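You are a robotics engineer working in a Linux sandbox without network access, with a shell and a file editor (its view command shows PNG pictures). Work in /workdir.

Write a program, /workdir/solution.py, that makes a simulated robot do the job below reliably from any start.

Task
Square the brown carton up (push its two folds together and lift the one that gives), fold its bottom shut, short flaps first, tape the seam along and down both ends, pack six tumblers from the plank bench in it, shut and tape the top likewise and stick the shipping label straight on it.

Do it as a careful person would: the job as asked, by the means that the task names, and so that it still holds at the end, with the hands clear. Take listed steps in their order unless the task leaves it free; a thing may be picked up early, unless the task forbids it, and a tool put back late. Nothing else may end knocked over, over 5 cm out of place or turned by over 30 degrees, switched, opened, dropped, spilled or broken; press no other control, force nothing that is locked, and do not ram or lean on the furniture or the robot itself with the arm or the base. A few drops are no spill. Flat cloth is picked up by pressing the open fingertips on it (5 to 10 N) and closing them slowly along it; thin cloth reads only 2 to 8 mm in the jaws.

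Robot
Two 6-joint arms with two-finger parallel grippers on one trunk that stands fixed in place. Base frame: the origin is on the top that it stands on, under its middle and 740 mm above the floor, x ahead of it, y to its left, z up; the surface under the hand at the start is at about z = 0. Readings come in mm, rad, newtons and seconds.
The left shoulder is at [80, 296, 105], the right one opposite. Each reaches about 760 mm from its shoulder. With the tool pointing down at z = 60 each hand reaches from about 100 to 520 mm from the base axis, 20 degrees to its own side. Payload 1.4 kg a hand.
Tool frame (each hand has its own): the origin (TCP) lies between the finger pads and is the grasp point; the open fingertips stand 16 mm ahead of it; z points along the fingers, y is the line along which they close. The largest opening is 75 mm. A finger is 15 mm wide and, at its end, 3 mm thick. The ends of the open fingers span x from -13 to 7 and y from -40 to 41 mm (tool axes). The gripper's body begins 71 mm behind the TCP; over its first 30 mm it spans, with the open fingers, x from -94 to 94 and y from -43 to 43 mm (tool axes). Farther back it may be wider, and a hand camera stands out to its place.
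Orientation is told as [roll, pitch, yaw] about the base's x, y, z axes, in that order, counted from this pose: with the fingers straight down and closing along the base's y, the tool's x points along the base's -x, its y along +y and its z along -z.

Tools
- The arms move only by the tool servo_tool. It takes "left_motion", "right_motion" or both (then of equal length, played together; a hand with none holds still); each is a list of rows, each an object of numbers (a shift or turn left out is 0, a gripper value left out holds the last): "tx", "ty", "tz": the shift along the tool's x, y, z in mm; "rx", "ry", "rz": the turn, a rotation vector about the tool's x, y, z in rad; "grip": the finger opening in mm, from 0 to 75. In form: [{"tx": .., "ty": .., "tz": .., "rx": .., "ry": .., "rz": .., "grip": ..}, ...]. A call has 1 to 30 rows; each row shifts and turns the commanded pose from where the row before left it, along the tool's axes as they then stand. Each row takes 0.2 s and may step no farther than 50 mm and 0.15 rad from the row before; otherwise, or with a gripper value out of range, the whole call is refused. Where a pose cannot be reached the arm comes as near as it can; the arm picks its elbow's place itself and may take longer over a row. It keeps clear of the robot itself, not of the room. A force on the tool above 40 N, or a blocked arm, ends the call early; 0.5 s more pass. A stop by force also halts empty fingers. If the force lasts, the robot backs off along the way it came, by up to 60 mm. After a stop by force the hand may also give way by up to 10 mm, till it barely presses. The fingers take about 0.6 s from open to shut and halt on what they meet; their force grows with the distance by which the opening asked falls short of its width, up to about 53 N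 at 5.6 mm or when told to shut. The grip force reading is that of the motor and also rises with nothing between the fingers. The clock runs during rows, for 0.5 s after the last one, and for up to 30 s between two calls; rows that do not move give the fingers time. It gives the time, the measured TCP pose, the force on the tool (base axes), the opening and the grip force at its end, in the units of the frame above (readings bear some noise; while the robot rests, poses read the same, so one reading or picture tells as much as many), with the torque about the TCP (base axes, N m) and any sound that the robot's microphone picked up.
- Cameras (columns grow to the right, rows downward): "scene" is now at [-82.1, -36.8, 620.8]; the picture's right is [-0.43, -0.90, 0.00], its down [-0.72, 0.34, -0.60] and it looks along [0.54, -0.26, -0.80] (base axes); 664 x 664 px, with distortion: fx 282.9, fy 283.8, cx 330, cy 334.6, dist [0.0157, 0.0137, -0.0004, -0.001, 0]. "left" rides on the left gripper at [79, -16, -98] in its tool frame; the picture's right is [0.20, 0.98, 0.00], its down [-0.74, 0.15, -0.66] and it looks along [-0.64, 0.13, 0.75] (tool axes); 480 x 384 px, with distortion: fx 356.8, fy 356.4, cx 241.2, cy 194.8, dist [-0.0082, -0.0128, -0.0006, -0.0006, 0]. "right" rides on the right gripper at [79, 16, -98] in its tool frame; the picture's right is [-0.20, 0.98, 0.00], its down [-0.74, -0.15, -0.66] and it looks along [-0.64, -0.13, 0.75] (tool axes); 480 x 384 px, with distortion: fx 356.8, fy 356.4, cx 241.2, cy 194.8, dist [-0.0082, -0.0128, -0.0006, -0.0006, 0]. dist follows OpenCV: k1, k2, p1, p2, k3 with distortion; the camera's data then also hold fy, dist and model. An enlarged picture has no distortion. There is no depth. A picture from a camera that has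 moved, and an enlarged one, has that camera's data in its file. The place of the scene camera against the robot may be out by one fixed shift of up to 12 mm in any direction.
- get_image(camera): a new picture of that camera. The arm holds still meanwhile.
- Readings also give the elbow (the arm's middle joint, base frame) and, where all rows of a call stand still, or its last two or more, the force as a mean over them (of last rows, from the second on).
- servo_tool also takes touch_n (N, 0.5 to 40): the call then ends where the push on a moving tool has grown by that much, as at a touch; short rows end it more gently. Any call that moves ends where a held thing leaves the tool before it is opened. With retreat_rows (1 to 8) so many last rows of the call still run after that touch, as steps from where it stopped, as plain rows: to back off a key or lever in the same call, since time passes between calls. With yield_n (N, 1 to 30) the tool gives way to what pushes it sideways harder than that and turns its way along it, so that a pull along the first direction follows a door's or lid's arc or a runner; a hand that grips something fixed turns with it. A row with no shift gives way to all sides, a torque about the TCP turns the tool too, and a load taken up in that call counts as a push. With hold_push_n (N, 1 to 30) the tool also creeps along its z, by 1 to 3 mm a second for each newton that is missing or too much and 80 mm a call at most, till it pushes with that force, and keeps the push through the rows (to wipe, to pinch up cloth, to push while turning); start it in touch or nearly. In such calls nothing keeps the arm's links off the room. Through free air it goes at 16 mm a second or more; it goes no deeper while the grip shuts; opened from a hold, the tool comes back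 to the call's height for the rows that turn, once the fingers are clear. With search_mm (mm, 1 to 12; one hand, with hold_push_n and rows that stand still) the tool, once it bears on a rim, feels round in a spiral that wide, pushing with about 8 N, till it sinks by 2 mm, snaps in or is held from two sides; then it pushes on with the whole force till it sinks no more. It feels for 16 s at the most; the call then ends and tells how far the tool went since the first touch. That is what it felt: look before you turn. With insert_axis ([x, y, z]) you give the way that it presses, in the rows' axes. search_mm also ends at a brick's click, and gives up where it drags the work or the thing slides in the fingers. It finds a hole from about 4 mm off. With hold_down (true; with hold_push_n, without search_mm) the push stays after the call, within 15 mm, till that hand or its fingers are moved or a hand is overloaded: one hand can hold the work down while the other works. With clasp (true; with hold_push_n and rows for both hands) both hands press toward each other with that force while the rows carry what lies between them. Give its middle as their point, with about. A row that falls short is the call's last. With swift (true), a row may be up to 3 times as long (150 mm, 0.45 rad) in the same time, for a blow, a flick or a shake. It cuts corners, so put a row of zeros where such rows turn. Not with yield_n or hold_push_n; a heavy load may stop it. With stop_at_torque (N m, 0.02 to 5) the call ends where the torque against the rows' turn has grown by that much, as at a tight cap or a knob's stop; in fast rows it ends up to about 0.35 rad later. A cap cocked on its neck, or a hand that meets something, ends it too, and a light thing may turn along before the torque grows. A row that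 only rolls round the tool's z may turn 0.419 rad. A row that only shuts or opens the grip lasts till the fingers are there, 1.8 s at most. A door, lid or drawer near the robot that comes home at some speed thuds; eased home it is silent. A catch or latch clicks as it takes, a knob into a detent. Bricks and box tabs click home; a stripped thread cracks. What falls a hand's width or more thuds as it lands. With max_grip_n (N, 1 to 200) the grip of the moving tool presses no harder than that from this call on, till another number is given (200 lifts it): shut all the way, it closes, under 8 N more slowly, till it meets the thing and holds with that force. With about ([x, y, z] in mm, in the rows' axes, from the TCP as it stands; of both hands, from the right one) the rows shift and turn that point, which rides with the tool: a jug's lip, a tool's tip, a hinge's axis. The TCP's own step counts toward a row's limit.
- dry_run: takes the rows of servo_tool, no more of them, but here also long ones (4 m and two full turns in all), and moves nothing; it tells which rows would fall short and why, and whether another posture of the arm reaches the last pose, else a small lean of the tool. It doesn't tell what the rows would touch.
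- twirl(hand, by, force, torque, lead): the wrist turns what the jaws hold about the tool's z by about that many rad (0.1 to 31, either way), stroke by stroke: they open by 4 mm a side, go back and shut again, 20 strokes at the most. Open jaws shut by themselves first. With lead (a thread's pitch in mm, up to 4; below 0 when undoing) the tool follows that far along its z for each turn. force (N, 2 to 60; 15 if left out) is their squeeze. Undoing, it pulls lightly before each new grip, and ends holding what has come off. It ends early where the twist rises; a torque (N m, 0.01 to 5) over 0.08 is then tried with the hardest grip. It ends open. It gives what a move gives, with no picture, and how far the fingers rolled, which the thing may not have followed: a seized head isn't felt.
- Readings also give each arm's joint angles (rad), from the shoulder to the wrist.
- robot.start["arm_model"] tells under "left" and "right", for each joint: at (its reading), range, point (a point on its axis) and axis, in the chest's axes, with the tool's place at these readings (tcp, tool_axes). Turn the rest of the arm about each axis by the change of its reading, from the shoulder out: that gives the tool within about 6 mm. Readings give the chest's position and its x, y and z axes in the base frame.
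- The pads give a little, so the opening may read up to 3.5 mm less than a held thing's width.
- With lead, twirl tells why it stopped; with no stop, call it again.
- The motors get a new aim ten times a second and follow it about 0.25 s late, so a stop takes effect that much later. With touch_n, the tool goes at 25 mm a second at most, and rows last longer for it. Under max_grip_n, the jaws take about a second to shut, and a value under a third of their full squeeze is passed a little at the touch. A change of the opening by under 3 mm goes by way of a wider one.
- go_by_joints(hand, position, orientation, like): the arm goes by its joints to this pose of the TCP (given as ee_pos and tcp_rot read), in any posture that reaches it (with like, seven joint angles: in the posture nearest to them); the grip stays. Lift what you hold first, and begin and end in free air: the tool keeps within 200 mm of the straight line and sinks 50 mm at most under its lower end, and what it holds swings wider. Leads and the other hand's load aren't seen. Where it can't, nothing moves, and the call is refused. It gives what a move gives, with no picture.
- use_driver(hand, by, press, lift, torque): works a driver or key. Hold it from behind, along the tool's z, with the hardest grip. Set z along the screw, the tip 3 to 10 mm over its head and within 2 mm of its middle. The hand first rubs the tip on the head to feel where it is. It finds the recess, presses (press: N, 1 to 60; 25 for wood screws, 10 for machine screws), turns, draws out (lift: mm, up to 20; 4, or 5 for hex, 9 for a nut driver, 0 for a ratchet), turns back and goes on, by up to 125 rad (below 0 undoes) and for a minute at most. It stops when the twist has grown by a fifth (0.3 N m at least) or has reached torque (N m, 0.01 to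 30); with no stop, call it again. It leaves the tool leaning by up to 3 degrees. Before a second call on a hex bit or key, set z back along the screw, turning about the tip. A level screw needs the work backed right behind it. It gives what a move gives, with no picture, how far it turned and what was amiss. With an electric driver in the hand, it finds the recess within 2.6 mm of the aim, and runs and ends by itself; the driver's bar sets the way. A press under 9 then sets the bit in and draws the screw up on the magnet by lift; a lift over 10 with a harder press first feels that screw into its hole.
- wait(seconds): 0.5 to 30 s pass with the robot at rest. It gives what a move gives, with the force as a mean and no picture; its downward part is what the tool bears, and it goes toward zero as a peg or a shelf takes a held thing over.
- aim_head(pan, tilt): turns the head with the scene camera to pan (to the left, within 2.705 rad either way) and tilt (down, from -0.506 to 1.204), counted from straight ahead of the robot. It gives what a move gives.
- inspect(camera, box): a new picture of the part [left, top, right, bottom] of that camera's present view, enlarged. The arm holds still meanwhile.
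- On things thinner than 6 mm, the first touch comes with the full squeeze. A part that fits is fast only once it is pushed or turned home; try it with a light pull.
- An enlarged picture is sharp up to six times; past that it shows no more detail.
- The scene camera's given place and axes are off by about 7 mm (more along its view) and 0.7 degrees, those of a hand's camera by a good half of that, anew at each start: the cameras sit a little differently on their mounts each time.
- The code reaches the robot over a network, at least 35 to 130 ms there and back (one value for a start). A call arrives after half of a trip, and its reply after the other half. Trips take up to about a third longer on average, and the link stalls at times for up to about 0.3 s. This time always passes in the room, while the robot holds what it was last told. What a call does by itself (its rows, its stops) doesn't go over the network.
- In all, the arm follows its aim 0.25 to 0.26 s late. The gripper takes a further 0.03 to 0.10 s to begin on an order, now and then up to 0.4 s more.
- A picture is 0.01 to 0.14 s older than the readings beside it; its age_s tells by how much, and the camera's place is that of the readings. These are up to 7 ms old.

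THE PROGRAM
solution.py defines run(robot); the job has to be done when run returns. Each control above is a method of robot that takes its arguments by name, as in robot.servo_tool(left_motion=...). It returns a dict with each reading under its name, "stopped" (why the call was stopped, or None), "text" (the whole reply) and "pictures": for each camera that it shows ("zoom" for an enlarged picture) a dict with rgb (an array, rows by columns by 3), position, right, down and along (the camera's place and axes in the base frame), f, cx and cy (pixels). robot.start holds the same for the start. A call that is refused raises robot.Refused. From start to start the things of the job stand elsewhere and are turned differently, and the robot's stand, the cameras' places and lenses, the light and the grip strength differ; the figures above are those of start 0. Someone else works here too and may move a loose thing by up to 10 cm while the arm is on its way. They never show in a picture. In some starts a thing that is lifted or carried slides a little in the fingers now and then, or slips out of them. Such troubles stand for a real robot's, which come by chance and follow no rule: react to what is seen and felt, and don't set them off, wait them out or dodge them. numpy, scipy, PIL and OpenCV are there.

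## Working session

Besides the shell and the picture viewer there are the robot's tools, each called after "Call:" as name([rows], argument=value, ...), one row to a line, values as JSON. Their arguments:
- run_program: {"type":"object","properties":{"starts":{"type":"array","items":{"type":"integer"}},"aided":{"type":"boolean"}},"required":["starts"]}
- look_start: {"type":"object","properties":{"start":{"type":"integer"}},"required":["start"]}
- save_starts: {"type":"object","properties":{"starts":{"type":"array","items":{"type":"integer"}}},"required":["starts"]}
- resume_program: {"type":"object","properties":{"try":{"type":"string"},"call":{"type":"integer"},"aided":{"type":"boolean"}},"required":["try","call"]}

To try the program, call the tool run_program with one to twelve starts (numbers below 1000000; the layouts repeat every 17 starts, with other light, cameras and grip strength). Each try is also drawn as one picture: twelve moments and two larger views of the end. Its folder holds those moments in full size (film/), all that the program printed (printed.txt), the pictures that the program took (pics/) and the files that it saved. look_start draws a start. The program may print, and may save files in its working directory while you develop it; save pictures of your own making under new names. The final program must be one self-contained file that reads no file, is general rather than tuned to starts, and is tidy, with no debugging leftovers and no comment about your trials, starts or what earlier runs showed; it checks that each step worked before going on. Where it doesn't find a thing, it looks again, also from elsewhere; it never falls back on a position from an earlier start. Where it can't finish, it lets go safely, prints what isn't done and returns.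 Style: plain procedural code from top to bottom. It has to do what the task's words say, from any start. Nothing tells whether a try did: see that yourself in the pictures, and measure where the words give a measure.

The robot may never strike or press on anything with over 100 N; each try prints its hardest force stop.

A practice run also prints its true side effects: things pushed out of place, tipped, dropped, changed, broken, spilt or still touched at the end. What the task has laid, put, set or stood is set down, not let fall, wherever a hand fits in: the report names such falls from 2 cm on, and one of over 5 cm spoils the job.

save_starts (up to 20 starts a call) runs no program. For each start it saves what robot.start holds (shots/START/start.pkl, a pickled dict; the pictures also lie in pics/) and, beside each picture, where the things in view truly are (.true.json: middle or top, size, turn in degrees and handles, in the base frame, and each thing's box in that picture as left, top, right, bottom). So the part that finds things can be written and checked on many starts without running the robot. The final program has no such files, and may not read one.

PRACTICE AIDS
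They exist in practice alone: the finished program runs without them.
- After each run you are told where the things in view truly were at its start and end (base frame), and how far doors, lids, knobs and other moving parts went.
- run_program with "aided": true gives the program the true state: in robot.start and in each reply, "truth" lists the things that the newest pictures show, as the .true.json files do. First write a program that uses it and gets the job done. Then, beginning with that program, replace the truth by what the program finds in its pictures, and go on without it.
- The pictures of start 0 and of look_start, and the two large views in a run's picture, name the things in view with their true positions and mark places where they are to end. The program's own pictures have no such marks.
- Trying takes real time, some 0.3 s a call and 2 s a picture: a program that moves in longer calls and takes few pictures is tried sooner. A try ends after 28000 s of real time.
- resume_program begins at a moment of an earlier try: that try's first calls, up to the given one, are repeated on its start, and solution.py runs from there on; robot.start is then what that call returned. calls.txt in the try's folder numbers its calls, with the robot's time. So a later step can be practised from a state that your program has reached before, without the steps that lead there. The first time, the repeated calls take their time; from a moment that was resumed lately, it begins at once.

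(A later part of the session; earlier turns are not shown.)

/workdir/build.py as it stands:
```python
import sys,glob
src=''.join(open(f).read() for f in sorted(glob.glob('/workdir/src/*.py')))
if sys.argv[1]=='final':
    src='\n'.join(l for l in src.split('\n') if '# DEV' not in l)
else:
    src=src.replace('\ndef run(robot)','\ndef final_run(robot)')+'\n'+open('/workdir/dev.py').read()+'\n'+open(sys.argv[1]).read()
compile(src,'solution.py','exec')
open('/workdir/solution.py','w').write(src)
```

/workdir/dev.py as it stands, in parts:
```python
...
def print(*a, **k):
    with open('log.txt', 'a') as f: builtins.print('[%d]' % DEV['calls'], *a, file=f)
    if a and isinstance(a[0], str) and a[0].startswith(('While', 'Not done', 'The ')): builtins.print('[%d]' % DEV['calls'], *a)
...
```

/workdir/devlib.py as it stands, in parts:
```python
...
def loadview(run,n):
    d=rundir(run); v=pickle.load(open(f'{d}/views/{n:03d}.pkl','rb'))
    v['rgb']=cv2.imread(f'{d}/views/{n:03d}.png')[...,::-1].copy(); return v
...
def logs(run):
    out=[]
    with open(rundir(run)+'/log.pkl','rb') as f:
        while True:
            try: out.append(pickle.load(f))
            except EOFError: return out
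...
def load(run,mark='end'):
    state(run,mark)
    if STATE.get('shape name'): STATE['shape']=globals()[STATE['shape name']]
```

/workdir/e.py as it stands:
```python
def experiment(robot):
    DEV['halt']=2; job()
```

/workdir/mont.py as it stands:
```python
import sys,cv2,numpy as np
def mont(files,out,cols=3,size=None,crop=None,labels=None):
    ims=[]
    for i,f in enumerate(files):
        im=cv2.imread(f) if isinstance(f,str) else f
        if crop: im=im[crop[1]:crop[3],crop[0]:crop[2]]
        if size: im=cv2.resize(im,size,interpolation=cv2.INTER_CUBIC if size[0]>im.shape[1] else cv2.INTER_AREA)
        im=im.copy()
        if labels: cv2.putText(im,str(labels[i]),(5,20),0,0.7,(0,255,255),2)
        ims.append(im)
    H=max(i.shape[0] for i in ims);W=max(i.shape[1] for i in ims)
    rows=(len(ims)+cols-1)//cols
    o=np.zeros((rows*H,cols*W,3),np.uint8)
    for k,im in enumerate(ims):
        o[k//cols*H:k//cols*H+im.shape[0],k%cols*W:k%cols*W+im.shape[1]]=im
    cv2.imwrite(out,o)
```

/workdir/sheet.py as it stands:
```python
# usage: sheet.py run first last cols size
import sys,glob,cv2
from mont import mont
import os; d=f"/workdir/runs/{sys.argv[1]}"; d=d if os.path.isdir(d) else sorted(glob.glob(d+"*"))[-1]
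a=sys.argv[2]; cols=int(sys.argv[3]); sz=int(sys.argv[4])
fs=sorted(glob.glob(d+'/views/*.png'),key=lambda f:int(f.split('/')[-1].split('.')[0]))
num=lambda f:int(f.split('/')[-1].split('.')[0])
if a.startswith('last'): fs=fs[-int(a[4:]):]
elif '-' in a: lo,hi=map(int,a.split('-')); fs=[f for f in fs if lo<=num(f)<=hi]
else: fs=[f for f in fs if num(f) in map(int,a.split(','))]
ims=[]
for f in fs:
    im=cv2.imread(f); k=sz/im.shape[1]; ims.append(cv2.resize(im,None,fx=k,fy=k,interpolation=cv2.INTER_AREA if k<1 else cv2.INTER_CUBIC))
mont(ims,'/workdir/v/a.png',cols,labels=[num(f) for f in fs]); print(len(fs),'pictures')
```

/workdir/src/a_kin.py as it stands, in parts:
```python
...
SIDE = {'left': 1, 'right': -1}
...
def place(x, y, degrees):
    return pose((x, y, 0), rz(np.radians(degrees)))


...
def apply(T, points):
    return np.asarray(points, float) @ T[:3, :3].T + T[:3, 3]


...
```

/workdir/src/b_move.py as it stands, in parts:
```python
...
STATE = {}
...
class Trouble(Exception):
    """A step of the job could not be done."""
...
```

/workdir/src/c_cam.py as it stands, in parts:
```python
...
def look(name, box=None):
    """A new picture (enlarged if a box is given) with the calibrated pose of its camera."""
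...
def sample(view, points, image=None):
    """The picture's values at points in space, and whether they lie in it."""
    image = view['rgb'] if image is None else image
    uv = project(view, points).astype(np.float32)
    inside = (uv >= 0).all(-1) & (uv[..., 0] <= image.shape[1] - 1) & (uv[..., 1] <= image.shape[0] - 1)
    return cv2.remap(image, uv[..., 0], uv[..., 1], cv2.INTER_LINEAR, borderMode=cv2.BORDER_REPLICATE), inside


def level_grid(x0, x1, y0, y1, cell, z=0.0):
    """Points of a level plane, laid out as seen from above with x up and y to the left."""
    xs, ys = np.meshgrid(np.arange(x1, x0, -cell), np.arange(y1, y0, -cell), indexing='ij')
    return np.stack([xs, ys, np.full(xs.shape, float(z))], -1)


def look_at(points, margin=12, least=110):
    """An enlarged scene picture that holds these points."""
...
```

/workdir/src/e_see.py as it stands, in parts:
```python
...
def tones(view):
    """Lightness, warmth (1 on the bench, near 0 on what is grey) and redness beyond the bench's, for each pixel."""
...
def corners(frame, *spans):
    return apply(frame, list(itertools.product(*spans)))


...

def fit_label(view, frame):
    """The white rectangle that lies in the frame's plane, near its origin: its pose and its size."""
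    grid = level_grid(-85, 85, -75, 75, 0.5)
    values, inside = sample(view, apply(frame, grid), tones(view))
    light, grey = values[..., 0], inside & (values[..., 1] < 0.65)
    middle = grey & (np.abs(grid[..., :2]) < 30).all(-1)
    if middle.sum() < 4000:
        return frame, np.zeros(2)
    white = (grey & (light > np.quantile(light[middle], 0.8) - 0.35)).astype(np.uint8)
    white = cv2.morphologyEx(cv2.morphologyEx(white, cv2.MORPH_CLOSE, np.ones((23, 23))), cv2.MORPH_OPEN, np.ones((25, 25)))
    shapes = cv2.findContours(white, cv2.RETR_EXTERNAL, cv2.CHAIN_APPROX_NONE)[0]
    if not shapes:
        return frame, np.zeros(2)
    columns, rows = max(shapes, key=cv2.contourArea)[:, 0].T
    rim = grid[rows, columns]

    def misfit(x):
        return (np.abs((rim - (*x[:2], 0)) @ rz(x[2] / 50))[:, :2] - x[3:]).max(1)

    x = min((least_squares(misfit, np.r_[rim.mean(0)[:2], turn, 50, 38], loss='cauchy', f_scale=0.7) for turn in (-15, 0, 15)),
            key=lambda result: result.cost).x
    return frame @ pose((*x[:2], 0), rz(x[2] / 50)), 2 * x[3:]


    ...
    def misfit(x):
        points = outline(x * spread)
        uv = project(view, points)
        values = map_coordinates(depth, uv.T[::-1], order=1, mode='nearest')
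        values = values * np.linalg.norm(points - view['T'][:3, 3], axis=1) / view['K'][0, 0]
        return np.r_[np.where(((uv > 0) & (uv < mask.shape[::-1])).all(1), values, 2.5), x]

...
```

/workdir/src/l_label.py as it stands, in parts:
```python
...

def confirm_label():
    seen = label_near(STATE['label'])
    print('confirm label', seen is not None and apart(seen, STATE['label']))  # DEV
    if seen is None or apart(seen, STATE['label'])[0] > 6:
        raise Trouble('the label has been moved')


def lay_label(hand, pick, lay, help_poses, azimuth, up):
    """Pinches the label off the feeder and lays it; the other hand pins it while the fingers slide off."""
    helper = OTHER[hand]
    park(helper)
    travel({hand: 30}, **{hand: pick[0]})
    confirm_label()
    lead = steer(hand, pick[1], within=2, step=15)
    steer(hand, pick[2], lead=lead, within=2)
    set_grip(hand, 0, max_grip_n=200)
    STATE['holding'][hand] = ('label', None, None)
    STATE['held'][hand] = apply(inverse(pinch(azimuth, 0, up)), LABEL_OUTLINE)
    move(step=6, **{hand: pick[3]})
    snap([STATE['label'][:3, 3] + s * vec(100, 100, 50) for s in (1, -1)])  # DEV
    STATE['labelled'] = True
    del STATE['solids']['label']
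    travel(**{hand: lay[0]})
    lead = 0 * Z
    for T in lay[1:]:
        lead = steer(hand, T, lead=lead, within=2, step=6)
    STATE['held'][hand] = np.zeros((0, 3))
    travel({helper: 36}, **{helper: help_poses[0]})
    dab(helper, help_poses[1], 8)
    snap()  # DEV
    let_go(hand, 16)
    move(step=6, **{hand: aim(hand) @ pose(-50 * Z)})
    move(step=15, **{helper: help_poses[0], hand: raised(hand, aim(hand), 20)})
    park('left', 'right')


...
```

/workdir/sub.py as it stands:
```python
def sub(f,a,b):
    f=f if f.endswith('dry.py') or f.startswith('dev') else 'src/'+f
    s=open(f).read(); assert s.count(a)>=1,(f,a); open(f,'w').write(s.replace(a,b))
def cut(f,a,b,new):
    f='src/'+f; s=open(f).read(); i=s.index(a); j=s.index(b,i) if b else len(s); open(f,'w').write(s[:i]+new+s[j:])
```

View /workdir/v/a.png

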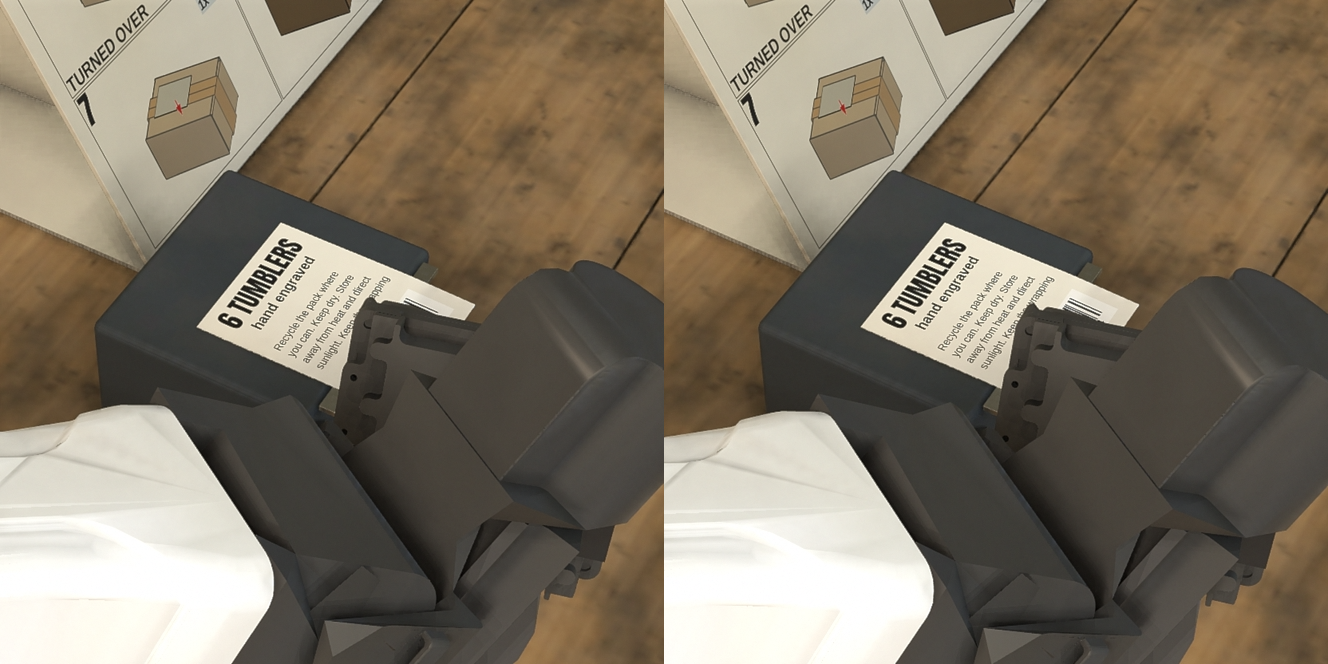

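```bash
cd /workdir && python3 - <<'E'
from sub import sub, cut
cut('e_see.py',"def fit_label(","    def misfit(x):\n        return (np.abs((rim",'''def label_rim(view, frame):
    """The outline, a point for each half millimetre, of the white patch that lies in the frame's plane near its origin."""
    grid = level_grid(-85, 85, -75, 75, 0.5)
    values, inside = sample(view, apply(frame, grid), tones(view))
    light, grey = values[..., 0], inside & (values[..., 1] < 0.65)
    middle = grey & (np.abs(grid[..., :2]) < 30).all(-1)
    if middle.sum() < 4000:
        return np.zeros((0, 3))
    white = (grey & (light > np.quantile(light[middle], 0.8) - 0.35)).astype(np.uint8)
    white = cv2.morphologyEx(cv2.morphologyEx(white, cv2.MORPH_CLOSE, np.ones((23, 23))), cv2.MORPH_OPEN, np.ones((25, 25)))
    shapes = cv2.findContours(white, cv2.RETR_EXTERNAL, cv2.CHAIN_APPROX_NONE)[0]
    columns, rows = max(shapes, key=cv2.contourArea, default=np.zeros((0, 1, 2), int))[:, 0].T
    return grid[rows, columns]


def label_shows(view, label):
    """Whether a good piece of an end and of a side of the label show where they should, the rest being hidden or not."""
    over = np.abs(label_rim(view, label)[:, :2]) - (50, 38)
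    near = over[np.abs(over.max(1)) < 4]
    return np.bincount(near.argmax(1), minlength=2).min() > 50 and np.mean(over.max(1) > 7) < 0.15


def fit_label(view, frame):
    """The white rectangle that lies in the frame's plane, near its origin: its pose and its size."""
    rim = label_rim(view, frame)
    if not len(rim):
        return frame, np.zeros(2)

''')
cut('l_label.py',"def confirm_label():","def lay_label",'''def confirm_label():
    """With the hands beside it, makes sure that the label still lies where it did, from the head or else from a hand."""
    label = STATE['label']
    if not (label_shows(look_at(corners(label, (-90, 90), (-80, 80), (0,))), label) or any(label_shows(look(h), label) for h in SIDE)):
        raise Trouble('the label has been moved')


''')
E
cat > t.py <<'E'
from devlib import *
import re
for d in sorted(glob.glob('runs/08[123]*'))+sorted(glob.glob('runs/075*')):
    run=d[5:]
    for l in open(d+'/log.txt'):
        m=re.match(r'\[(\d+)\] confirm label',l)
        if not m: continue
        c=int(m.group(1)); load(run,'survey' if c<200 else 'return_gun')
        v=loadview(run,c); L=STATE['label']
        print(run,c,label_shows(v,L),[int(label_shows(v,L@place(*s))) for s in ((8,0,0),(0,8,0),(-12,0,0),(0,-12,0),(0,0,12),(40,0,0),(0,60,0))])
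E
python3 t.py; python3 build.py e.py
```

```text
081_start2 120 True [0, 0, 0, 0, 1, 0, 0]
081_start2 545 True [0, 0, 0, 0, 1, 0, 0]
081_start9 149 True [0, 0, 0, 0, 1, 0, 0]
082_start0 557 True [0, 0, 0, 0, 1, 0, 0]
082_start9 129 True [0, 0, 0, 0, 1, 0, 0]
083_start10 121 True [0, 0, 0, 0, 1, 0, 0]
083_start3 553 True [0, 0, 0, 0, 1, 0, 0]
083_start3 566 True [0, 0, 0, 0, 1, 0, 0]
083_start9 129 True [0, 0, 0, 0, 1, 0, 0]
083_start9 569 True [0, 0, 0, 0, 1, 0, 0]
075_start2 120 True [0, 0, 0, 0, 1, 0, 0]
075_start9 129 True [0, 0, 0, 0, 1, 0, 0]
```

Call:
run_program(starts=[10,6,7,12], aided=true)

```text
start 10: the program ran to its end; ended at 221 s after 185 calls; force stops 0; side effects: none; picture: runs/084_start10/film.png
truly, at the start (base frame, mm): tumbler middle [333.0, 63.0, 29.0], turned -112.0 degrees; brown carton inside top [109.0, -148.0, 74.0], turned -82.0 degrees; tumbler middle [193.0, 18.0, 29.0], turned -90.0 degrees; tumbler middle [302.0, -44.0, 29.0], turned -83.0 degrees; tumbler middle [275.0, 144.0, 29.0], turned -120.0 degrees; tumbler middle [163.0, 197.0, 29.0], turned -97.0 degrees; tumbler middle [152.0, 91.0, 29.0], turned -106.0 degrees; shipping label middle [297.0, -167.0, 75.0], turned -84.0 degrees; label feeder middle [330.0, -163.0, 38.0], turned -84.0 degrees; brown carton back top flap middle [248.0, -269.0, 11.0], turned to 0.0 degrees (shut 90.0, open 0.0); carton leaflet middle [616.0, -335.0, 133.0], turned -90.0 degrees; brown carton back wall middle [168.0, -280.0, 11.0], turned to 178.0 degrees (shut 90.0, open 0.0); brown carton front top flap middle [228.0, -130.0, 2.0], turned to 0.0 degrees (shut 90.0, open 0.0); red tape gun middle [219.0, -500.0, 29.0], turned -8.0 degrees; brown carton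 left top flap middle [220.0, -101.0, 8.0], turned to 0.0 degrees (shut 90.0, open 0.0); brown carton back bottom flap middle [87.0, -292.0, 11.0], turned to 0.0 degrees (shut 90.0, open 0.0)
truly, at the end (base frame, mm): brown carton middle [148.0, -142.0, 2.0], turned -82.0 degrees; tumbler middle [382.0, 138.0, 29.0], turned -97.0 degrees; brown carton inside top [109.0, -148.0, 74.0], turned -82.0 degrees; tumbler middle [459.0, 102.0, 29.0], turned -58.0 degrees; tumbler middle [360.0, 219.0, 29.0], turned -79.0 degrees; tumbler middle [289.0, 56.0, 22.0], turned -71.0 degrees; tumbler middle [163.0, 197.0, 29.0], turned -97.0 degrees; tumbler middle [152.0, 91.0, 29.0], turned -106.0 degrees; shipping label middle [297.0, -167.0, 75.0], turned -84.0 degrees; label feeder middle [330.0, -163.0, 38.0], turned -84.0 degrees
truly, parts that move: brown carton back top flap turns from 90 (shut) to 0 (open) degrees: 0 at the start, 0 to 0 on the way, 0 at the end; brown carton back wall turns from 90 (shut) to 0 (open) degrees: 178 at the start, 178 to 178 on the way, 178 at the end; brown carton front top flap turns from 90 (shut) to 0 (open) degrees: 0 at the start, 0 to 0 on the way, 0 at the end; brown carton left top flap turns from 90 (shut) to 0 (open) degrees: 0 at the start, 0 to 0 on the way, 0 at the end; brown carton back bottom flap turns from 90 (shut) to 0 (open) degrees: 0 at the start, 0 to 0 on the way, 0 at the end; brown carton left wall turns from 90 (shut) to 0 (open) degrees: 2 at the start, 2 to 2 on the way, 2 at the end; brown carton left bottom flap turns from 90 (shut) to 0 (open) degrees: 0 at the start, 0 to 0 on the way, 0 at the end; brown carton front bottom flap turns from 90 (shut) to 0 (open) degrees: 0 at the start, 0 to 0 on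 the way, 0 at the end
[75] While making room: a tumbler is not where it was
[113] While making room: a move ended early: stopped in row 5 (left hand): the held thing left the tool; the commanded pose is now the measured one
[183] While making room: tumblers not found
halted
calls 185 clock 212 real 382

start 6: the program ran to its end; ended at 1283 s after 644 calls; force stops 0; side effects: none; picture: runs/084_start6/film.png
truly, at the start (base frame, mm): tumbler middle [261.0, -50.0, 29.0], turned -55.0 degrees; tumbler middle [19.0, -126.0, 29.0], turned -20.0 degrees; tumbler middle [266.0, -179.0, 29.0], turned -23.0 degrees; tumbler middle [318.0, 9.0, 29.0], turned -47.0 degrees; tumbler middle [354.0, -227.0, 29.0], turned 131.0 degrees; tumbler middle [183.0, -140.0, 29.0], turned -26.0 degrees; shipping label middle [364.0, -103.0, 75.0], turned -65.0 degrees; brown carton back top flap middle [403.0, -379.0, 11.0], turned to 0.0 degrees (shut 90.0, open 0.0); brown carton front top flap middle [273.0, -328.0, 2.0], turned to 0.0 degrees (shut 90.0, open 0.0); brown carton left top flap middle [244.0, -320.0, 8.0], turned to 0.0 degrees (shut 90.0, open 0.0); brown carton back wall middle [374.0, -454.0, 11.0], turned to 178.0 degrees (shut 90.0, open 0.0); label feeder middle [394.0, -89.0, 38.0], turned -65.0 degrees; brown carton left wall middle [215.0, -392.0, 8.0], turned to 2.0 degrees (shut 90.0, open 0.0); brown carton back bottom flap middle [344.0, -530.0, 11.0], turned to 0.0 degrees (shut 90.0, open 0.0); brown carton front bottom flap middle [214.0, -479.0, 2.0], turned to 0.0 degrees (shut 90.0, open 0.0); brown carton left bottom flap middle [187.0, -465.0, 8.0], turned to 0.0 degrees (shut 90.0, open 0.0)
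truly, at the end (base frame, mm): brown carton middle [177.0, 35.0, 47.0], turned 10.0 degrees; tumbler middle [198.0, -79.0, 33.0], turned -136.0 degrees; shipping label middle [394.0, -150.0, 75.0], turned -66.0 degrees; brown carton back top flap middle [203.0, -70.0, 93.0], turned to 89.7 degrees (shut 90.0, open 0.0)
truly, parts that move: brown carton back top flap turns from 90 (shut) to 0 (open) degrees: 0 at the start, 0 to 90.3 on the way, 89.7 at the end; brown carton front top flap turns from 90 (shut) to 0 (open) degrees: 0 at the start, 0 to 90.3 on the way, 90.3 at the end; brown carton left top flap turns from 90 (shut) to 0 (open) degrees: 0 at the start, 0 to 108.8 on the way, 89.9 at the end; brown carton back wall turns from 90 (shut) to 0 (open) degrees: 178 at the start, 45 to 178 on the way, 92.7 at the end; brown carton left wall turns from 90 (shut) to 0 (open) degrees: 2 at the start, 2 to 135 on the way, 87.3 at the end; brown carton back bottom flap turns from 90 (shut) to 0 (open) degrees: 0 at the start, -1.5 to 90.3 on the way, 90 at the end; brown carton front bottom flap turns from 90 (shut) to 0 (open) degrees: 0 at the start, -1.5 to 90.4 on the way, 90 at the end; brown carton left bottom flap turns from 90 (shut) to 0 (open) degrees: 0 at the start, 0 to 151.8 on the way, 89.7 at the end
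[599] While putting the tape gun back: the tape gun is not back in its place
[642] While putting the tape gun back: the tape gun is not back in its place
halted
calls 644 clock 1280 real 1760

start 7: the program ran to its end; ended at 436 s after 233 calls; force stops 0; side effects: none; picture: runs/084_start7/film.png
truly, at the start (base frame, mm): brown carton middle [365.0, -514.0, 2.0], turned -52.0 degrees; tumbler middle [494.0, -409.0, 29.0], turned -95.0 degrees; brown carton inside top [334.0, -538.0, 74.0], turned -52.0 degrees; tumbler middle [310.0, -160.0, 29.0], turned -45.0 degrees; tumbler middle [367.0, -217.0, 29.0], turned -45.0 degrees; tumbler middle [310.0, -274.0, 29.0], turned -45.0 degrees; tumbler middle [424.0, -274.0, 29.0], turned -45.0 degrees; tumbler middle [252.0, -217.0, 29.0], turned -45.0 degrees; shipping label middle [540.0, -337.0, 75.0], turned -45.0 degrees; brown carton left bottom flap middle [285.0, -538.0, 8.0], turned to 0.0 degrees (shut 90.0, open 0.0); brown carton front bottom flap middle [301.0, -564.0, 2.0], turned to 0.0 degrees (shut 90.0, open 0.0); brown carton back bottom flap middle [387.0, -674.0, 11.0], turned to 0.0 degrees (shut 90.0, open 0.0); brown carton left wall middle [346.0, -490.0, 8.0], turned to 2.0 degrees (shut 90.0, open 0.0); brown carton right bottom flap middle [409.0, -695.0, 4.0], turned to -0.0 degrees (shut 90.0, open 0.0); brown carton back wall middle [451.0, -624.0, 11.0], turned to 178.0 degrees (shut 90.0, open 0.0); brown carton left top flap middle [407.0, -442.0, 8.0], turned to 0.0 degrees (shut 90.0, open 0.0)
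truly, at the end (base frame, mm): brown carton middle [182.0, 28.0, 117.0], turned -169.0 degrees; tumbler middle [481.0, -199.0, 29.0], turned 33.0 degrees; brown carton inside top [196.0, -42.0, 156.0], turned -169.0 degrees; tumbler middle [424.0, -120.0, 29.0], turned -2.0 degrees; tumbler middle [401.0, -16.0, 29.0], turned 20.0 degrees; tumbler middle [380.0, 77.0, 29.0], turned 2.0 degrees; tumbler middle [522.0, -120.0, 29.0], turned -29.0 degrees; tumbler middle [360.0, 160.0, 29.0], turned 0.0 degrees; shipping label middle [540.0, -337.0, 75.0], turned -45.0 degrees; brown carton back bottom flap middle [200.0, -86.0, 184.0], turned to 51.7 degrees (shut 90.0, open 0.0); brown carton back wall middle [205.0, -113.0, 117.0], turned to 92.2 degrees (shut 90.0, open 0.0); brown carton left bottom flap middle [258.0, -28.0, 158.0], turned to 90.0 degrees (shut 90.0, open 0.0); brown carton front bottom flap middle [188.0, 1.0, 184.0], turned to 51.9 degrees (shut 90.0, open 0.0); brown carton right bottom flap middle [129.0, -57.0, 158.0], turned to 90.1 degrees (shut 90.0, open 0.0); brown carton left wall middle [294.0, -23.0, 117.0], turned to 87.8 degrees (shut 90.0, open 0.0); brown carton right wall middle [94.0, -63.0, 117.0], turned to 87.8 degrees (shut 90.0, open 0.0)
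truly, parts that move: brown carton left bottom flap turns from 90 (shut) to 0 (open) degrees: 0 at the start, 0 to 152.5 on the way, 90 at the end; brown carton front bottom flap turns from 90 (shut) to 0 (open) degrees: 0 at the start, -0.8 to 90.3 on the way, 51.9 at the end; brown carton back bottom flap turns from 90 (shut) to 0 (open) degrees: 0 at the start, -3 to 90.3 on the way, 51.7 at the end; brown carton left wall turns from 90 (shut) to 0 (open) degrees: 2 at the start, 2 to 135 on the way, 87.8 at the end; brown carton right bottom flap turns from 90 (shut) to 0 (open) degrees: -0 at the start, -0 to 152.8 on the way, 90.1 at the end; brown carton back wall turns from 90 (shut) to 0 (open) degrees: 178 at the start, 45 to 178 on the way, 92.2 at the end; brown carton left top flap turns from 90 (shut) to 0 (open) degrees: 0 at the start, 0 to 0 on the way, 0 at the end; brown carton front top flap turns from 90 (shut) to 0 (open) degrees: 0 at the start, 0 to 0.1 on the way, 0.1 at the end
[215] While taping the bottom: the tape gun is out of reach
[231] While taping the bottom: the tape gun is out of reach
halted
calls 233 clock 426 real 597

start 12: the program ran to its end; ended at 443 s after 236 calls; force stops 1, the hardest at 40 N; side effects: none; picture: runs/084_start12/film.png
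truly, at the start (base frame, mm): brown carton middle [316.0, -478.0, 2.0], turned -26.0 degrees; tumbler middle [398.0, -177.0, 29.0], turned -14.0 degrees; brown carton inside top [299.0, -513.0, 74.0], turned -26.0 degrees; tumbler middle [376.0, -321.0, 29.0], turned -38.0 degrees; tumbler middle [297.0, -277.0, 29.0], turned -58.0 degrees; tumbler middle [450.0, -280.0, 29.0], turned -43.0 degrees; tumbler middle [309.0, -126.0, 29.0], turned -40.0 degrees; tumbler middle [236.0, -200.0, 29.0], turned -49.0 degrees; shipping label middle [552.0, -396.0, 75.0], turned -18.0 degrees; brown carton left bottom flap middle [256.0, -535.0, 8.0], turned to 0.0 degrees (shut 90.0, open 0.0); brown carton front bottom flap middle [281.0, -551.0, 2.0], turned to 0.0 degrees (shut 90.0, open 0.0); brown carton left wall middle [289.0, -465.0, 8.0], turned to 2.0 degrees (shut 90.0, open 0.0); brown carton back bottom flap middle [407.0, -611.0, 11.0], turned to 0.0 degrees (shut 90.0, open 0.0); brown carton left top flap middle [323.0, -395.0, 8.0], turned to 0.0 degrees (shut 90.0, open 0.0); brown carton back wall middle [443.0, -538.0, 11.0], turned to 178.0 degrees (shut 90.0, open 0.0); brown carton front top flap middle [351.0, -404.0, 2.0], turned to 0.0 degrees (shut 90.0, open 0.0)
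truly, at the end (base frame, mm): brown carton middle [180.0, 31.0, 117.0], turned -169.0 degrees; tumbler middle [402.0, -79.0, 29.0], turned -3.0 degrees; brown carton inside top [193.0, -40.0, 156.0], turned -169.0 degrees; tumbler middle [395.0, 21.0, 29.0], turned 49.0 degrees; tumbler middle [444.0, 102.0, 29.0], turned 6.0 degrees; tumbler middle [358.0, 159.0, 29.0], turned -3.0 degrees; tumbler middle [452.0, -278.0, 29.0], turned -46.0 degrees; shipping label middle [552.0, -396.0, 75.0], turned -18.0 degrees; tumbler middle [404.0, -172.0, 29.0], turned -23.0 degrees; brown carton back bottom flap middle [197.0, -84.0, 184.0], turned to 51.7 degrees (shut 90.0, open 0.0); brown carton back wall middle [202.0, -111.0, 117.0], turned to 91.9 degrees (shut 90.0, open 0.0); brown carton left bottom flap middle [256.0, -27.0, 158.0], turned to 90.4 degrees (shut 90.0, open 0.0); brown carton front bottom flap middle [185.0, 3.0, 184.0], turned to 51.9 degrees (shut 90.0, open 0.0); brown carton right bottom flap middle [126.0, -53.0, 158.0], turned to 90.6 degrees (shut 90.0, open 0.0); brown carton left wall middle [291.0, -22.0, 117.0], turned to 88.1 degrees (shut 90.0, open 0.0)
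truly, parts that move: brown carton left bottom flap turns from 90 (shut) to 0 (open) degrees: 0 at the start, 0 to 153.2 on the way, 90.4 at the end; brown carton front bottom flap turns from 90 (shut) to 0 (open) degrees: 0 at the start, 0 to 90.4 on the way, 51.9 at the end; brown carton left wall turns from 90 (shut) to 0 (open) degrees: 2 at the start, 2 to 135 on the way, 88.1 at the end; brown carton back bottom flap turns from 90 (shut) to 0 (open) degrees: 0 at the start, -0.4 to 90.4 on the way, 51.7 at the end; brown carton left top flap turns from 90 (shut) to 0 (open) degrees: 0 at the start, 0 to 0.3 on the way, 0.2 at the end; brown carton back wall turns from 90 (shut) to 0 (open) degrees: 178 at the start, 45 to 178 on the way, 91.9 at the end; brown carton front top flap turns from 90 (shut) to 0 (open) degrees: 0 at the start, 0 to 1 on the way, 0.8 at the end; brown carton back top flap turns from 90 (shut) to 0 (open) degrees: 0 at the start, 0 to 0.3 on the way, 0.3 at the end
[213] While taping the bottom: a move ended early: stopped in row 10 (right hand): the force on the tool passed its limit at 40 N (the readings are from after the stop); the commanded pose is now the measured one
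[234] While taping the bottom: the left hand cannot reach its goal
halted
calls 236 clock 436 real 587
```

```bash
cd /workdir && ./o 084_start10 60 185; python3 - <<'E'
from devlib import *
load('084_start10','trouble2')
for n,cmd,r in logs('084_start10'):
    if 108<=n<=116: print(n,r['clock'],np.round(r['left_ee_pos']),r['left_finger_gap'],r['left_grip_force'],r['stopped'],r.get('heard'))
E
python3 sheet.py 084_start10 113-116 2 700
```

```text
/workdir/runs/084_start10
[61] tumblers [[151.0, 91.0], [331.0, 63.0], [301.0, -44.0], [192.0, 17.0], [273.0, 144.0], [162.0, 197.0]]
[63] gun [127.65 -501.91] -7.68510846611123 0.6981132075471698
[63] MARK survey clock 93.0 real 140 cpu 36
[63] berth 14 [90 -10]
[63] route 21.993 7
[63] relocate left 0 [380 140]
[65] take left [331 63] [-0 0.8]
[72] relocate left 0 [460 100]
[74] take left [301 -44] [699.4 1044 ]
[75] take left [301 -44] [699.4 1044 ]
[75] While making room: a tumbler is not where it was
[75] ['make_room', 'clear_tumblers', '<genexpr>', 'relocate', 'take_tumbler', 'confirm_tumbler']
[75] MARK trouble1 clock 119.2 real 155 cpu 37
[77] C=([148,-142,2.0],-82,0) Fb=0 Ft=0 I=([109,-148,74.0],-82) Kt=0 L=2 Lb=0 Lt=0
[87] tumblers [[151.0, 91.0], [192.0, 17.0], [273.0, 144.0], [162.0, 196.0], [381.0, 138.0], [369.0, -17.0]]
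[89] berth 14 [90 -10]
[89] route 21.993 7
[89] relocate left 0 [460 100]
[91] take left [369 -17] [-1.2 -1.1]
[98] relocate left 0 [360 220]
[100] take left [273 144] [0.6 0.2]
[107] relocate left 0 [460 200]
[109] take left [192 17] [1.1 0.2]
[113] STOP ['stopped in row 5 (left hand): the held thing left the tool; the commanded pose is now the measured one']
[113] While making room: a move ended early: stopped in row 5 (left hand): the held thing left the tool; the commanded pose is now the measured one
[113] ['make_room', 'clear_tumblers', '<genexpr>', 'relocate', 'put_tumbler', 'travel', 'play']
[113] MARK trouble2 clock 170.6 real 248 cpu 44
[115] C=([148,-142,2.0],-82,0) Fb=0 Ft=0 I=([109,-148,74.0],-82) Kt=0 L=2 Lb=0 Lt=0
[183] While making room: tumblers not found
[183] ['look_again', 'see_tumblers', 'search']
[183] MARK trouble3 clock 212.5 real 380 cpu 66
[185] C=([148,-142,2.0],-82,0) I=([109,-148,74.0],-82)
[185] MARK end clock 212.5 real 382 cpu 66
108 163.6 [191.   8. 119.] 68.6 0.0 None None
110 165.4 [191.   4.  55.] 68.6 0.0 None None
111 167.7 [191.   5.  52.] 47.2 14.6 None None
112 169.1 [192.   7. 112.] 47.9 0.3 None None
113 170.6 [278.  24. 147.] 34.1 0.0 stopped in row 5 (left hand): the held thing left the tool; the commanded pose is now the measured one None
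116 172.5 [277.  23. 203.] 4.8 0.1 None None
2 pictures
```

View /workdir/v/a.png

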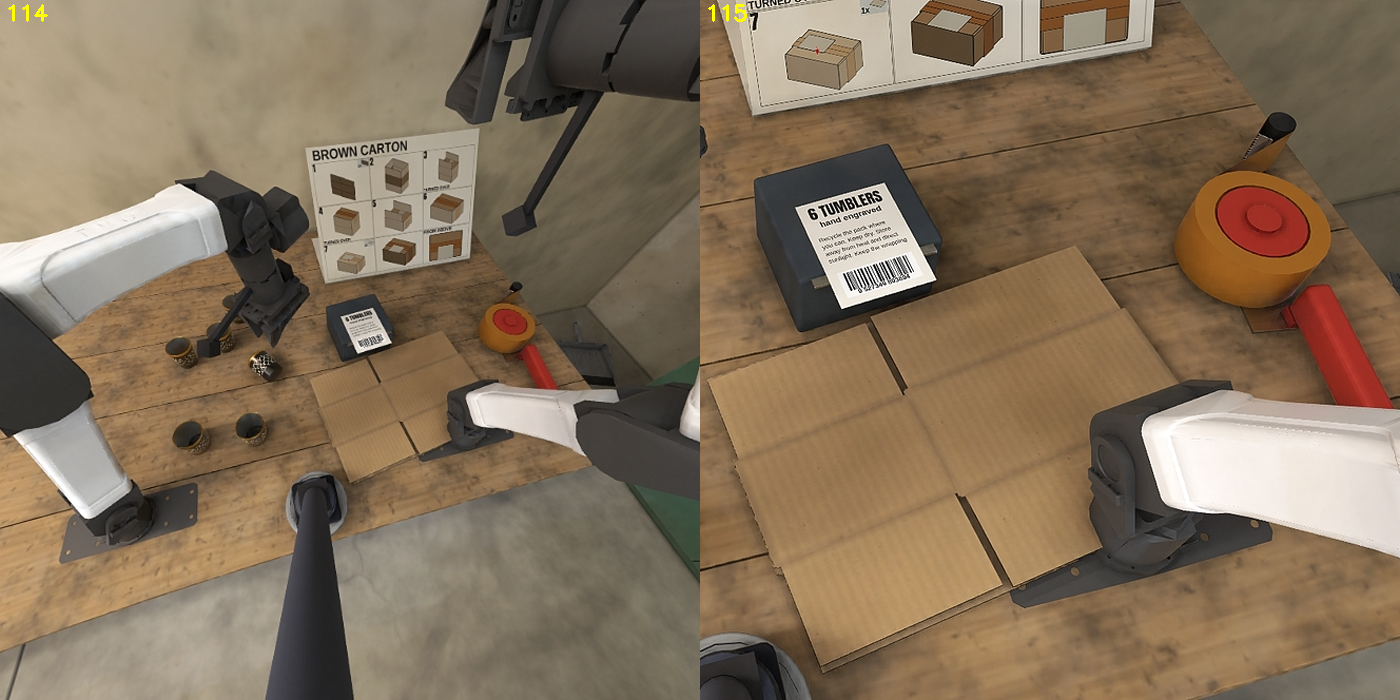

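```bash
cd /workdir && python3 - <<'E'
from devlib import *
import collections
for d in sorted(glob.glob('runs/08[1234]*')):
    run=d[5:]; L=logs(run); out=[]; n_l=0
    for h in SIDE:
        holding=False
        for k,(n,cmd,r) in enumerate(L):
            g,f=r[h+'_finger_gap'],r[h+'_grip_force']
            if not holding and 40<g<54 and 8<f<25: holding=True; n_l+=1; g0=g
            elif holding and g>55: holding=False
            elif holding and (f<10 or abs(g-g0)>0.8): out.append((h[0],n,g0,g,f)); 
            if holding and g<36: holding=False
    print(run,n_l,out[:6])
E
```

```text
081_start0 5 []
081_start2 12 []
081_start4 6 [('r', 80, 47.5, 47.5, 9.5), ('r', 81, 47.5, 47.5, 9.5)]
081_start9 6 []
082_start0 11 [('l', 95, 47.3, 47.3, 9.7), ('l', 96, 47.3, 47.3, 9.6), ('l', 97, 47.3, 47.3, 9.5), ('r', 105, 47.8, 47.8, 9.1), ('r', 106, 47.8, 47.8, 9.7)]
082_start1 6 []
082_start4 12 []
082_start9 7 []
083_start1 12 [('l', 338, 45.8, 45.8, 9.6), ('r', 383, 47.7, 47.7, 9.6), ('r', 385, 47.7, 47.7, 9.4), ('r', 386, 47.7, 47.7, 9.4)]
083_start10 7 [('l', 70, 46.0, 45.1, 14.9), ('r', 114, 45.8, 45.8, 9.8), ('r', 115, 45.8, 45.8, 9.7), ('r', 116, 45.8, 45.8, 9.6)]
083_start3 12 [('r', 70, 46.0, 46.0, 9.8), ('r', 71, 46.0, 46.0, 9.4), ('r', 72, 46.0, 46.0, 9.3)]
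083_start9 12 [('l', 95, 46.0, 46.1, 9.0), ('l', 321, 46.3, 46.3, 9.9), ('l', 324, 46.3, 46.3, 9.6), ('r', 408, 46.1, 46.2, 9.3), ('r', 421, 46.3, 46.3, 9.9), ('r', 424, 46.3, 46.1, 9.6)]
084_start10 4 [('l', 68, 46.0, 46.0, 9.6), ('l', 112, 47.2, 47.9, 0.3), ('l', 113, 47.2, 34.1, 0.0)]
084_start12 4 [('l', 100, 47.5, 47.5, 9.9), ('l', 101, 47.5, 47.5, 9.1), ('l', 102, 47.5, 47.5, 9.8), ('r', 73, 46.1, 46.0, 8.8), ('r', 74, 46.1, 46.0, 9.2)]
084_start6 15 [('l', 112, 45.4, 45.4, 9.2), ('l', 113, 45.4, 45.4, 9.1), ('l', 114, 45.4, 45.4, 8.9), ('r', 67, 47.7, 46.9, 9.2)]
084_start7 6 []
```

```bash
cd /workdir && for r in "084_start7 205 235" "084_start12 200 236" "084_start6 225 250" "084_start6 555 600"; do ./o $r | grep -v "C=("; done
```

```text
/workdir/runs/084_start7
[206] confirm 0.88 0.89 0
[207] fold (45, 4) [1 44 202] [0 -44 203]
[208] fold (90, 7) [-0 18 167] [0 -24 161]
[210] fold (np.float64(15.0),) [0 59 211] [1 -63 211]
[213] carton [193 -43] 11.5 [0.8 0.47 0.84 -2.5 ]
[213] flap 2 53 0.99
[213] flap 3 56 0.95
[213] flaps [90, 90, 53, 56]
[213] MARK fold_bottom_long_flaps clock 413.5 real 546 cpu 69
[215] gun [631.67 -825.93] 44.86964110002465 0.7735849056603774
[215] gun goal [331.67 -585.93] 44.86964110002465
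[215] drag gun 1 -inf
[215] drag gun 0.97 -inf
[215] drag gun 0.94 -inf
[215] drag gun 0.9 -inf
[215] drag gun 0.8 -inf
[215] drag gun 0.6 -inf
[215] While taping the bottom: the tape gun is out of reach
[215] ['tape_bottom', 'tape_shut', 'take_gun', 'draw_gun_near', 'drag_gun']
[215] MARK trouble1 clock 413.5 real 557 cpu 75
[222] carton [193 -43] 11.4 [0.8 0.84 -2.5 ]
[227] tumblers [[482.0, -201.0], [523.0, -122.0], [425.0, -121.0], [360.0, 160.0], [380.0, 77.0], [402.0, -19.0]]
[231] gun [631.74 -826.2 ] 45.02959170871239 0.8301886792452831
[231] gun goal [331.74 -586.2 ] 45.02959170871239
[231] drag gun 1 -inf
[231] drag gun 0.97 -inf
[231] drag gun 0.94 -inf
[231] drag gun 0.9 -inf
[231] drag gun 0.8 -inf
[231] drag gun 0.6 -inf
[231] While taping the bottom: the tape gun is out of reach
[231] ['tape_bottom', 'tape_shut', 'take_gun', 'draw_gun_near', 'drag_gun']
[231] MARK trouble2 clock 426.0 real 592 cpu 84
[233] MARK end clock 426.0 real 597 cpu 84
/workdir/runs/084_start12
[201] confirm 0.84 0.83 0
[202] fold (45, 4) [-1 43 200] [0 -40 201]
[203] fold (90, 7) [2 19 165] [-1 -20 162]
[205] fold (np.float64(15.0),) [-1 58 211] [-0 -59 211]
[208] carton [192 -39] 10.5 [0.83 0.49 0.85 -2.5 ]
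[208] flap 2 53 0.99
[208] flap 3 56 0.97
[208] flaps [90, 90, 53, 56]
[208] MARK fold_bottom_long_flaps clock 411.4 real 535 cpu 70
[210] gun [615.85 -788.72] 33.71651418119239 0.6037735849056604
[210] gun goal [345.85 -578.72] 33.71651418119239
[210] drag gun 1 18
[213] STOP ['stopped in row 10 (right hand): the force on the tool passed its limit at 40 N (the readings are from after the stop); the commanded pose is now the m']
[213] While taping the bottom: a move ended early: stopped in row 10 (right hand): the force on the tool passed its limit at 40 N (the readings are from after the stop); the commanded pose is now the 
[213] ['tape_bottom', 'tape_shut', 'take_gun', 'draw_gun_near', 'drag_gun', 'drag', 'move', 'play']
[213] MARK trouble1 clock 426.3 real 549 cpu 72
[219] tight way right 27 [6, 59]
[221] carton [192 -39] 10.4 [0.83 0.85 -2.5 ]
[234] While taping the bottom: the left hand cannot reach its goal
[234] ['look_again', 'see_tumblers', 'search', 'tumblers_on_bench', 'bench_closeups', 'travel']
[234] MARK trouble2 clock 435.7 real 584 cpu 78
[236] MARK end clock 435.7 real 587 cpu 78
/workdir/runs/084_start6
[225] gun [384.98 -546.01] 39.7612550988014 0.8490566037735849
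[227] confirm gun 1.0 [4.6 1.9 0 ] 0.7
[232] palm 25
[234] confirm 0.91 0.91 0
[237] carton [195 -45] 11.4 [0.91 -2.5 ]
[237] palm 25
[240] gun along, sideways -4.1 -5.6 0.48
[241] roll (-130, -52, 88, 0, 0) [127 -3 -52] [0 2 0] 
[242] roll (-116, -52, 88, 5.5, -1) [106 -0 -53] [0 2 0] 
[243] roll (-116, -25, 88, 5.5, -0.5) [105 -2 -29] [0 3 0] rip
[244] roll (-116, -4, 88, 5.5, -0.5) [105 -2 -8] [0 4 0] rip
[245] roll (-116, -4, 88, 1.5, 0) [110 -1 -7] [0 5 0] 
[246] roll (-116, 8, 88, 1.5, -1) [100 4 11] [-4 2 0] 
[247] roll (-94, 20, 88, 0, 0) [87 -1 19] [-4 3 0] 
[248] roll (-94, 12, 88, 0.5, 3) [80 -1 12] [-4 4 0] rip
[249] roll (-88, 12, 88, 1, 5.3) [71 2 11] [-4 3 0] 
[250] roll (-48, 12, 88, 1, 5.3) [39 1 12] [5 2 -1] rip
/workdir/runs/084_start6
[561] carton [192 -37] 10.0 [0.81 0.59 0.9 2.5 ]
[561] tape shows [np.float64(1.0), np.float64(1.0)]
[561] MARK tape_top clock 1111.3 real 1551 cpu 121
[563] gun [391.71 -540.01] 40.09563733625124 0.9811320754716981
[563] gun from home 183.0199348571471 0.3603044994450127
[563] drag gun 1 18
[566] drag -4.0 [10 -4 -5]
[567] drag -5.0 [7 -1 -6]
[568] drag -6.0 [4 -1 -7]
[572] gun [528.08 -564.98] 19.951906636381047 0.9056603773584906
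[574] gun [528.7 -564.23] 19.495646913868697 0.8113207547169812
[574] gun from home 52.917371649238866 20.960294921827302
[574] drag gun 1 18
[577] drag -10.0 [5 -8 -11]
[581] gun [536.54 -570.33] 17.981256191373987 0.8113207547169812
[583] gun [536.43 -569.87] 17.969235402236816 0.8113207547169812
[583] gun from home 43.666458587910064 22.48670643345915
[583] drag gun 1 18
[586] drag -10.0 [-10 3 -13]
[590] gun [536.04 -570.42] 19.119773812133634 0.8113207547169812
[592] gun [536.59 -570.95] 19.200149424031704 0.8113207547169812
[592] gun from home 42.7157058916239 21.25579241166429
[592] drag gun 1 18
[595] drag -10.0 [-12 3 -13]
[599] gun [536.29 -571.53] 19.989272135819878 0.8113207547169812
[599] While putting the tape gun back: the tape gun is not back in its place
[599] ['return_gun']
[599] MARK trouble1 clock 1193.4 real 1656 cpu 133
```

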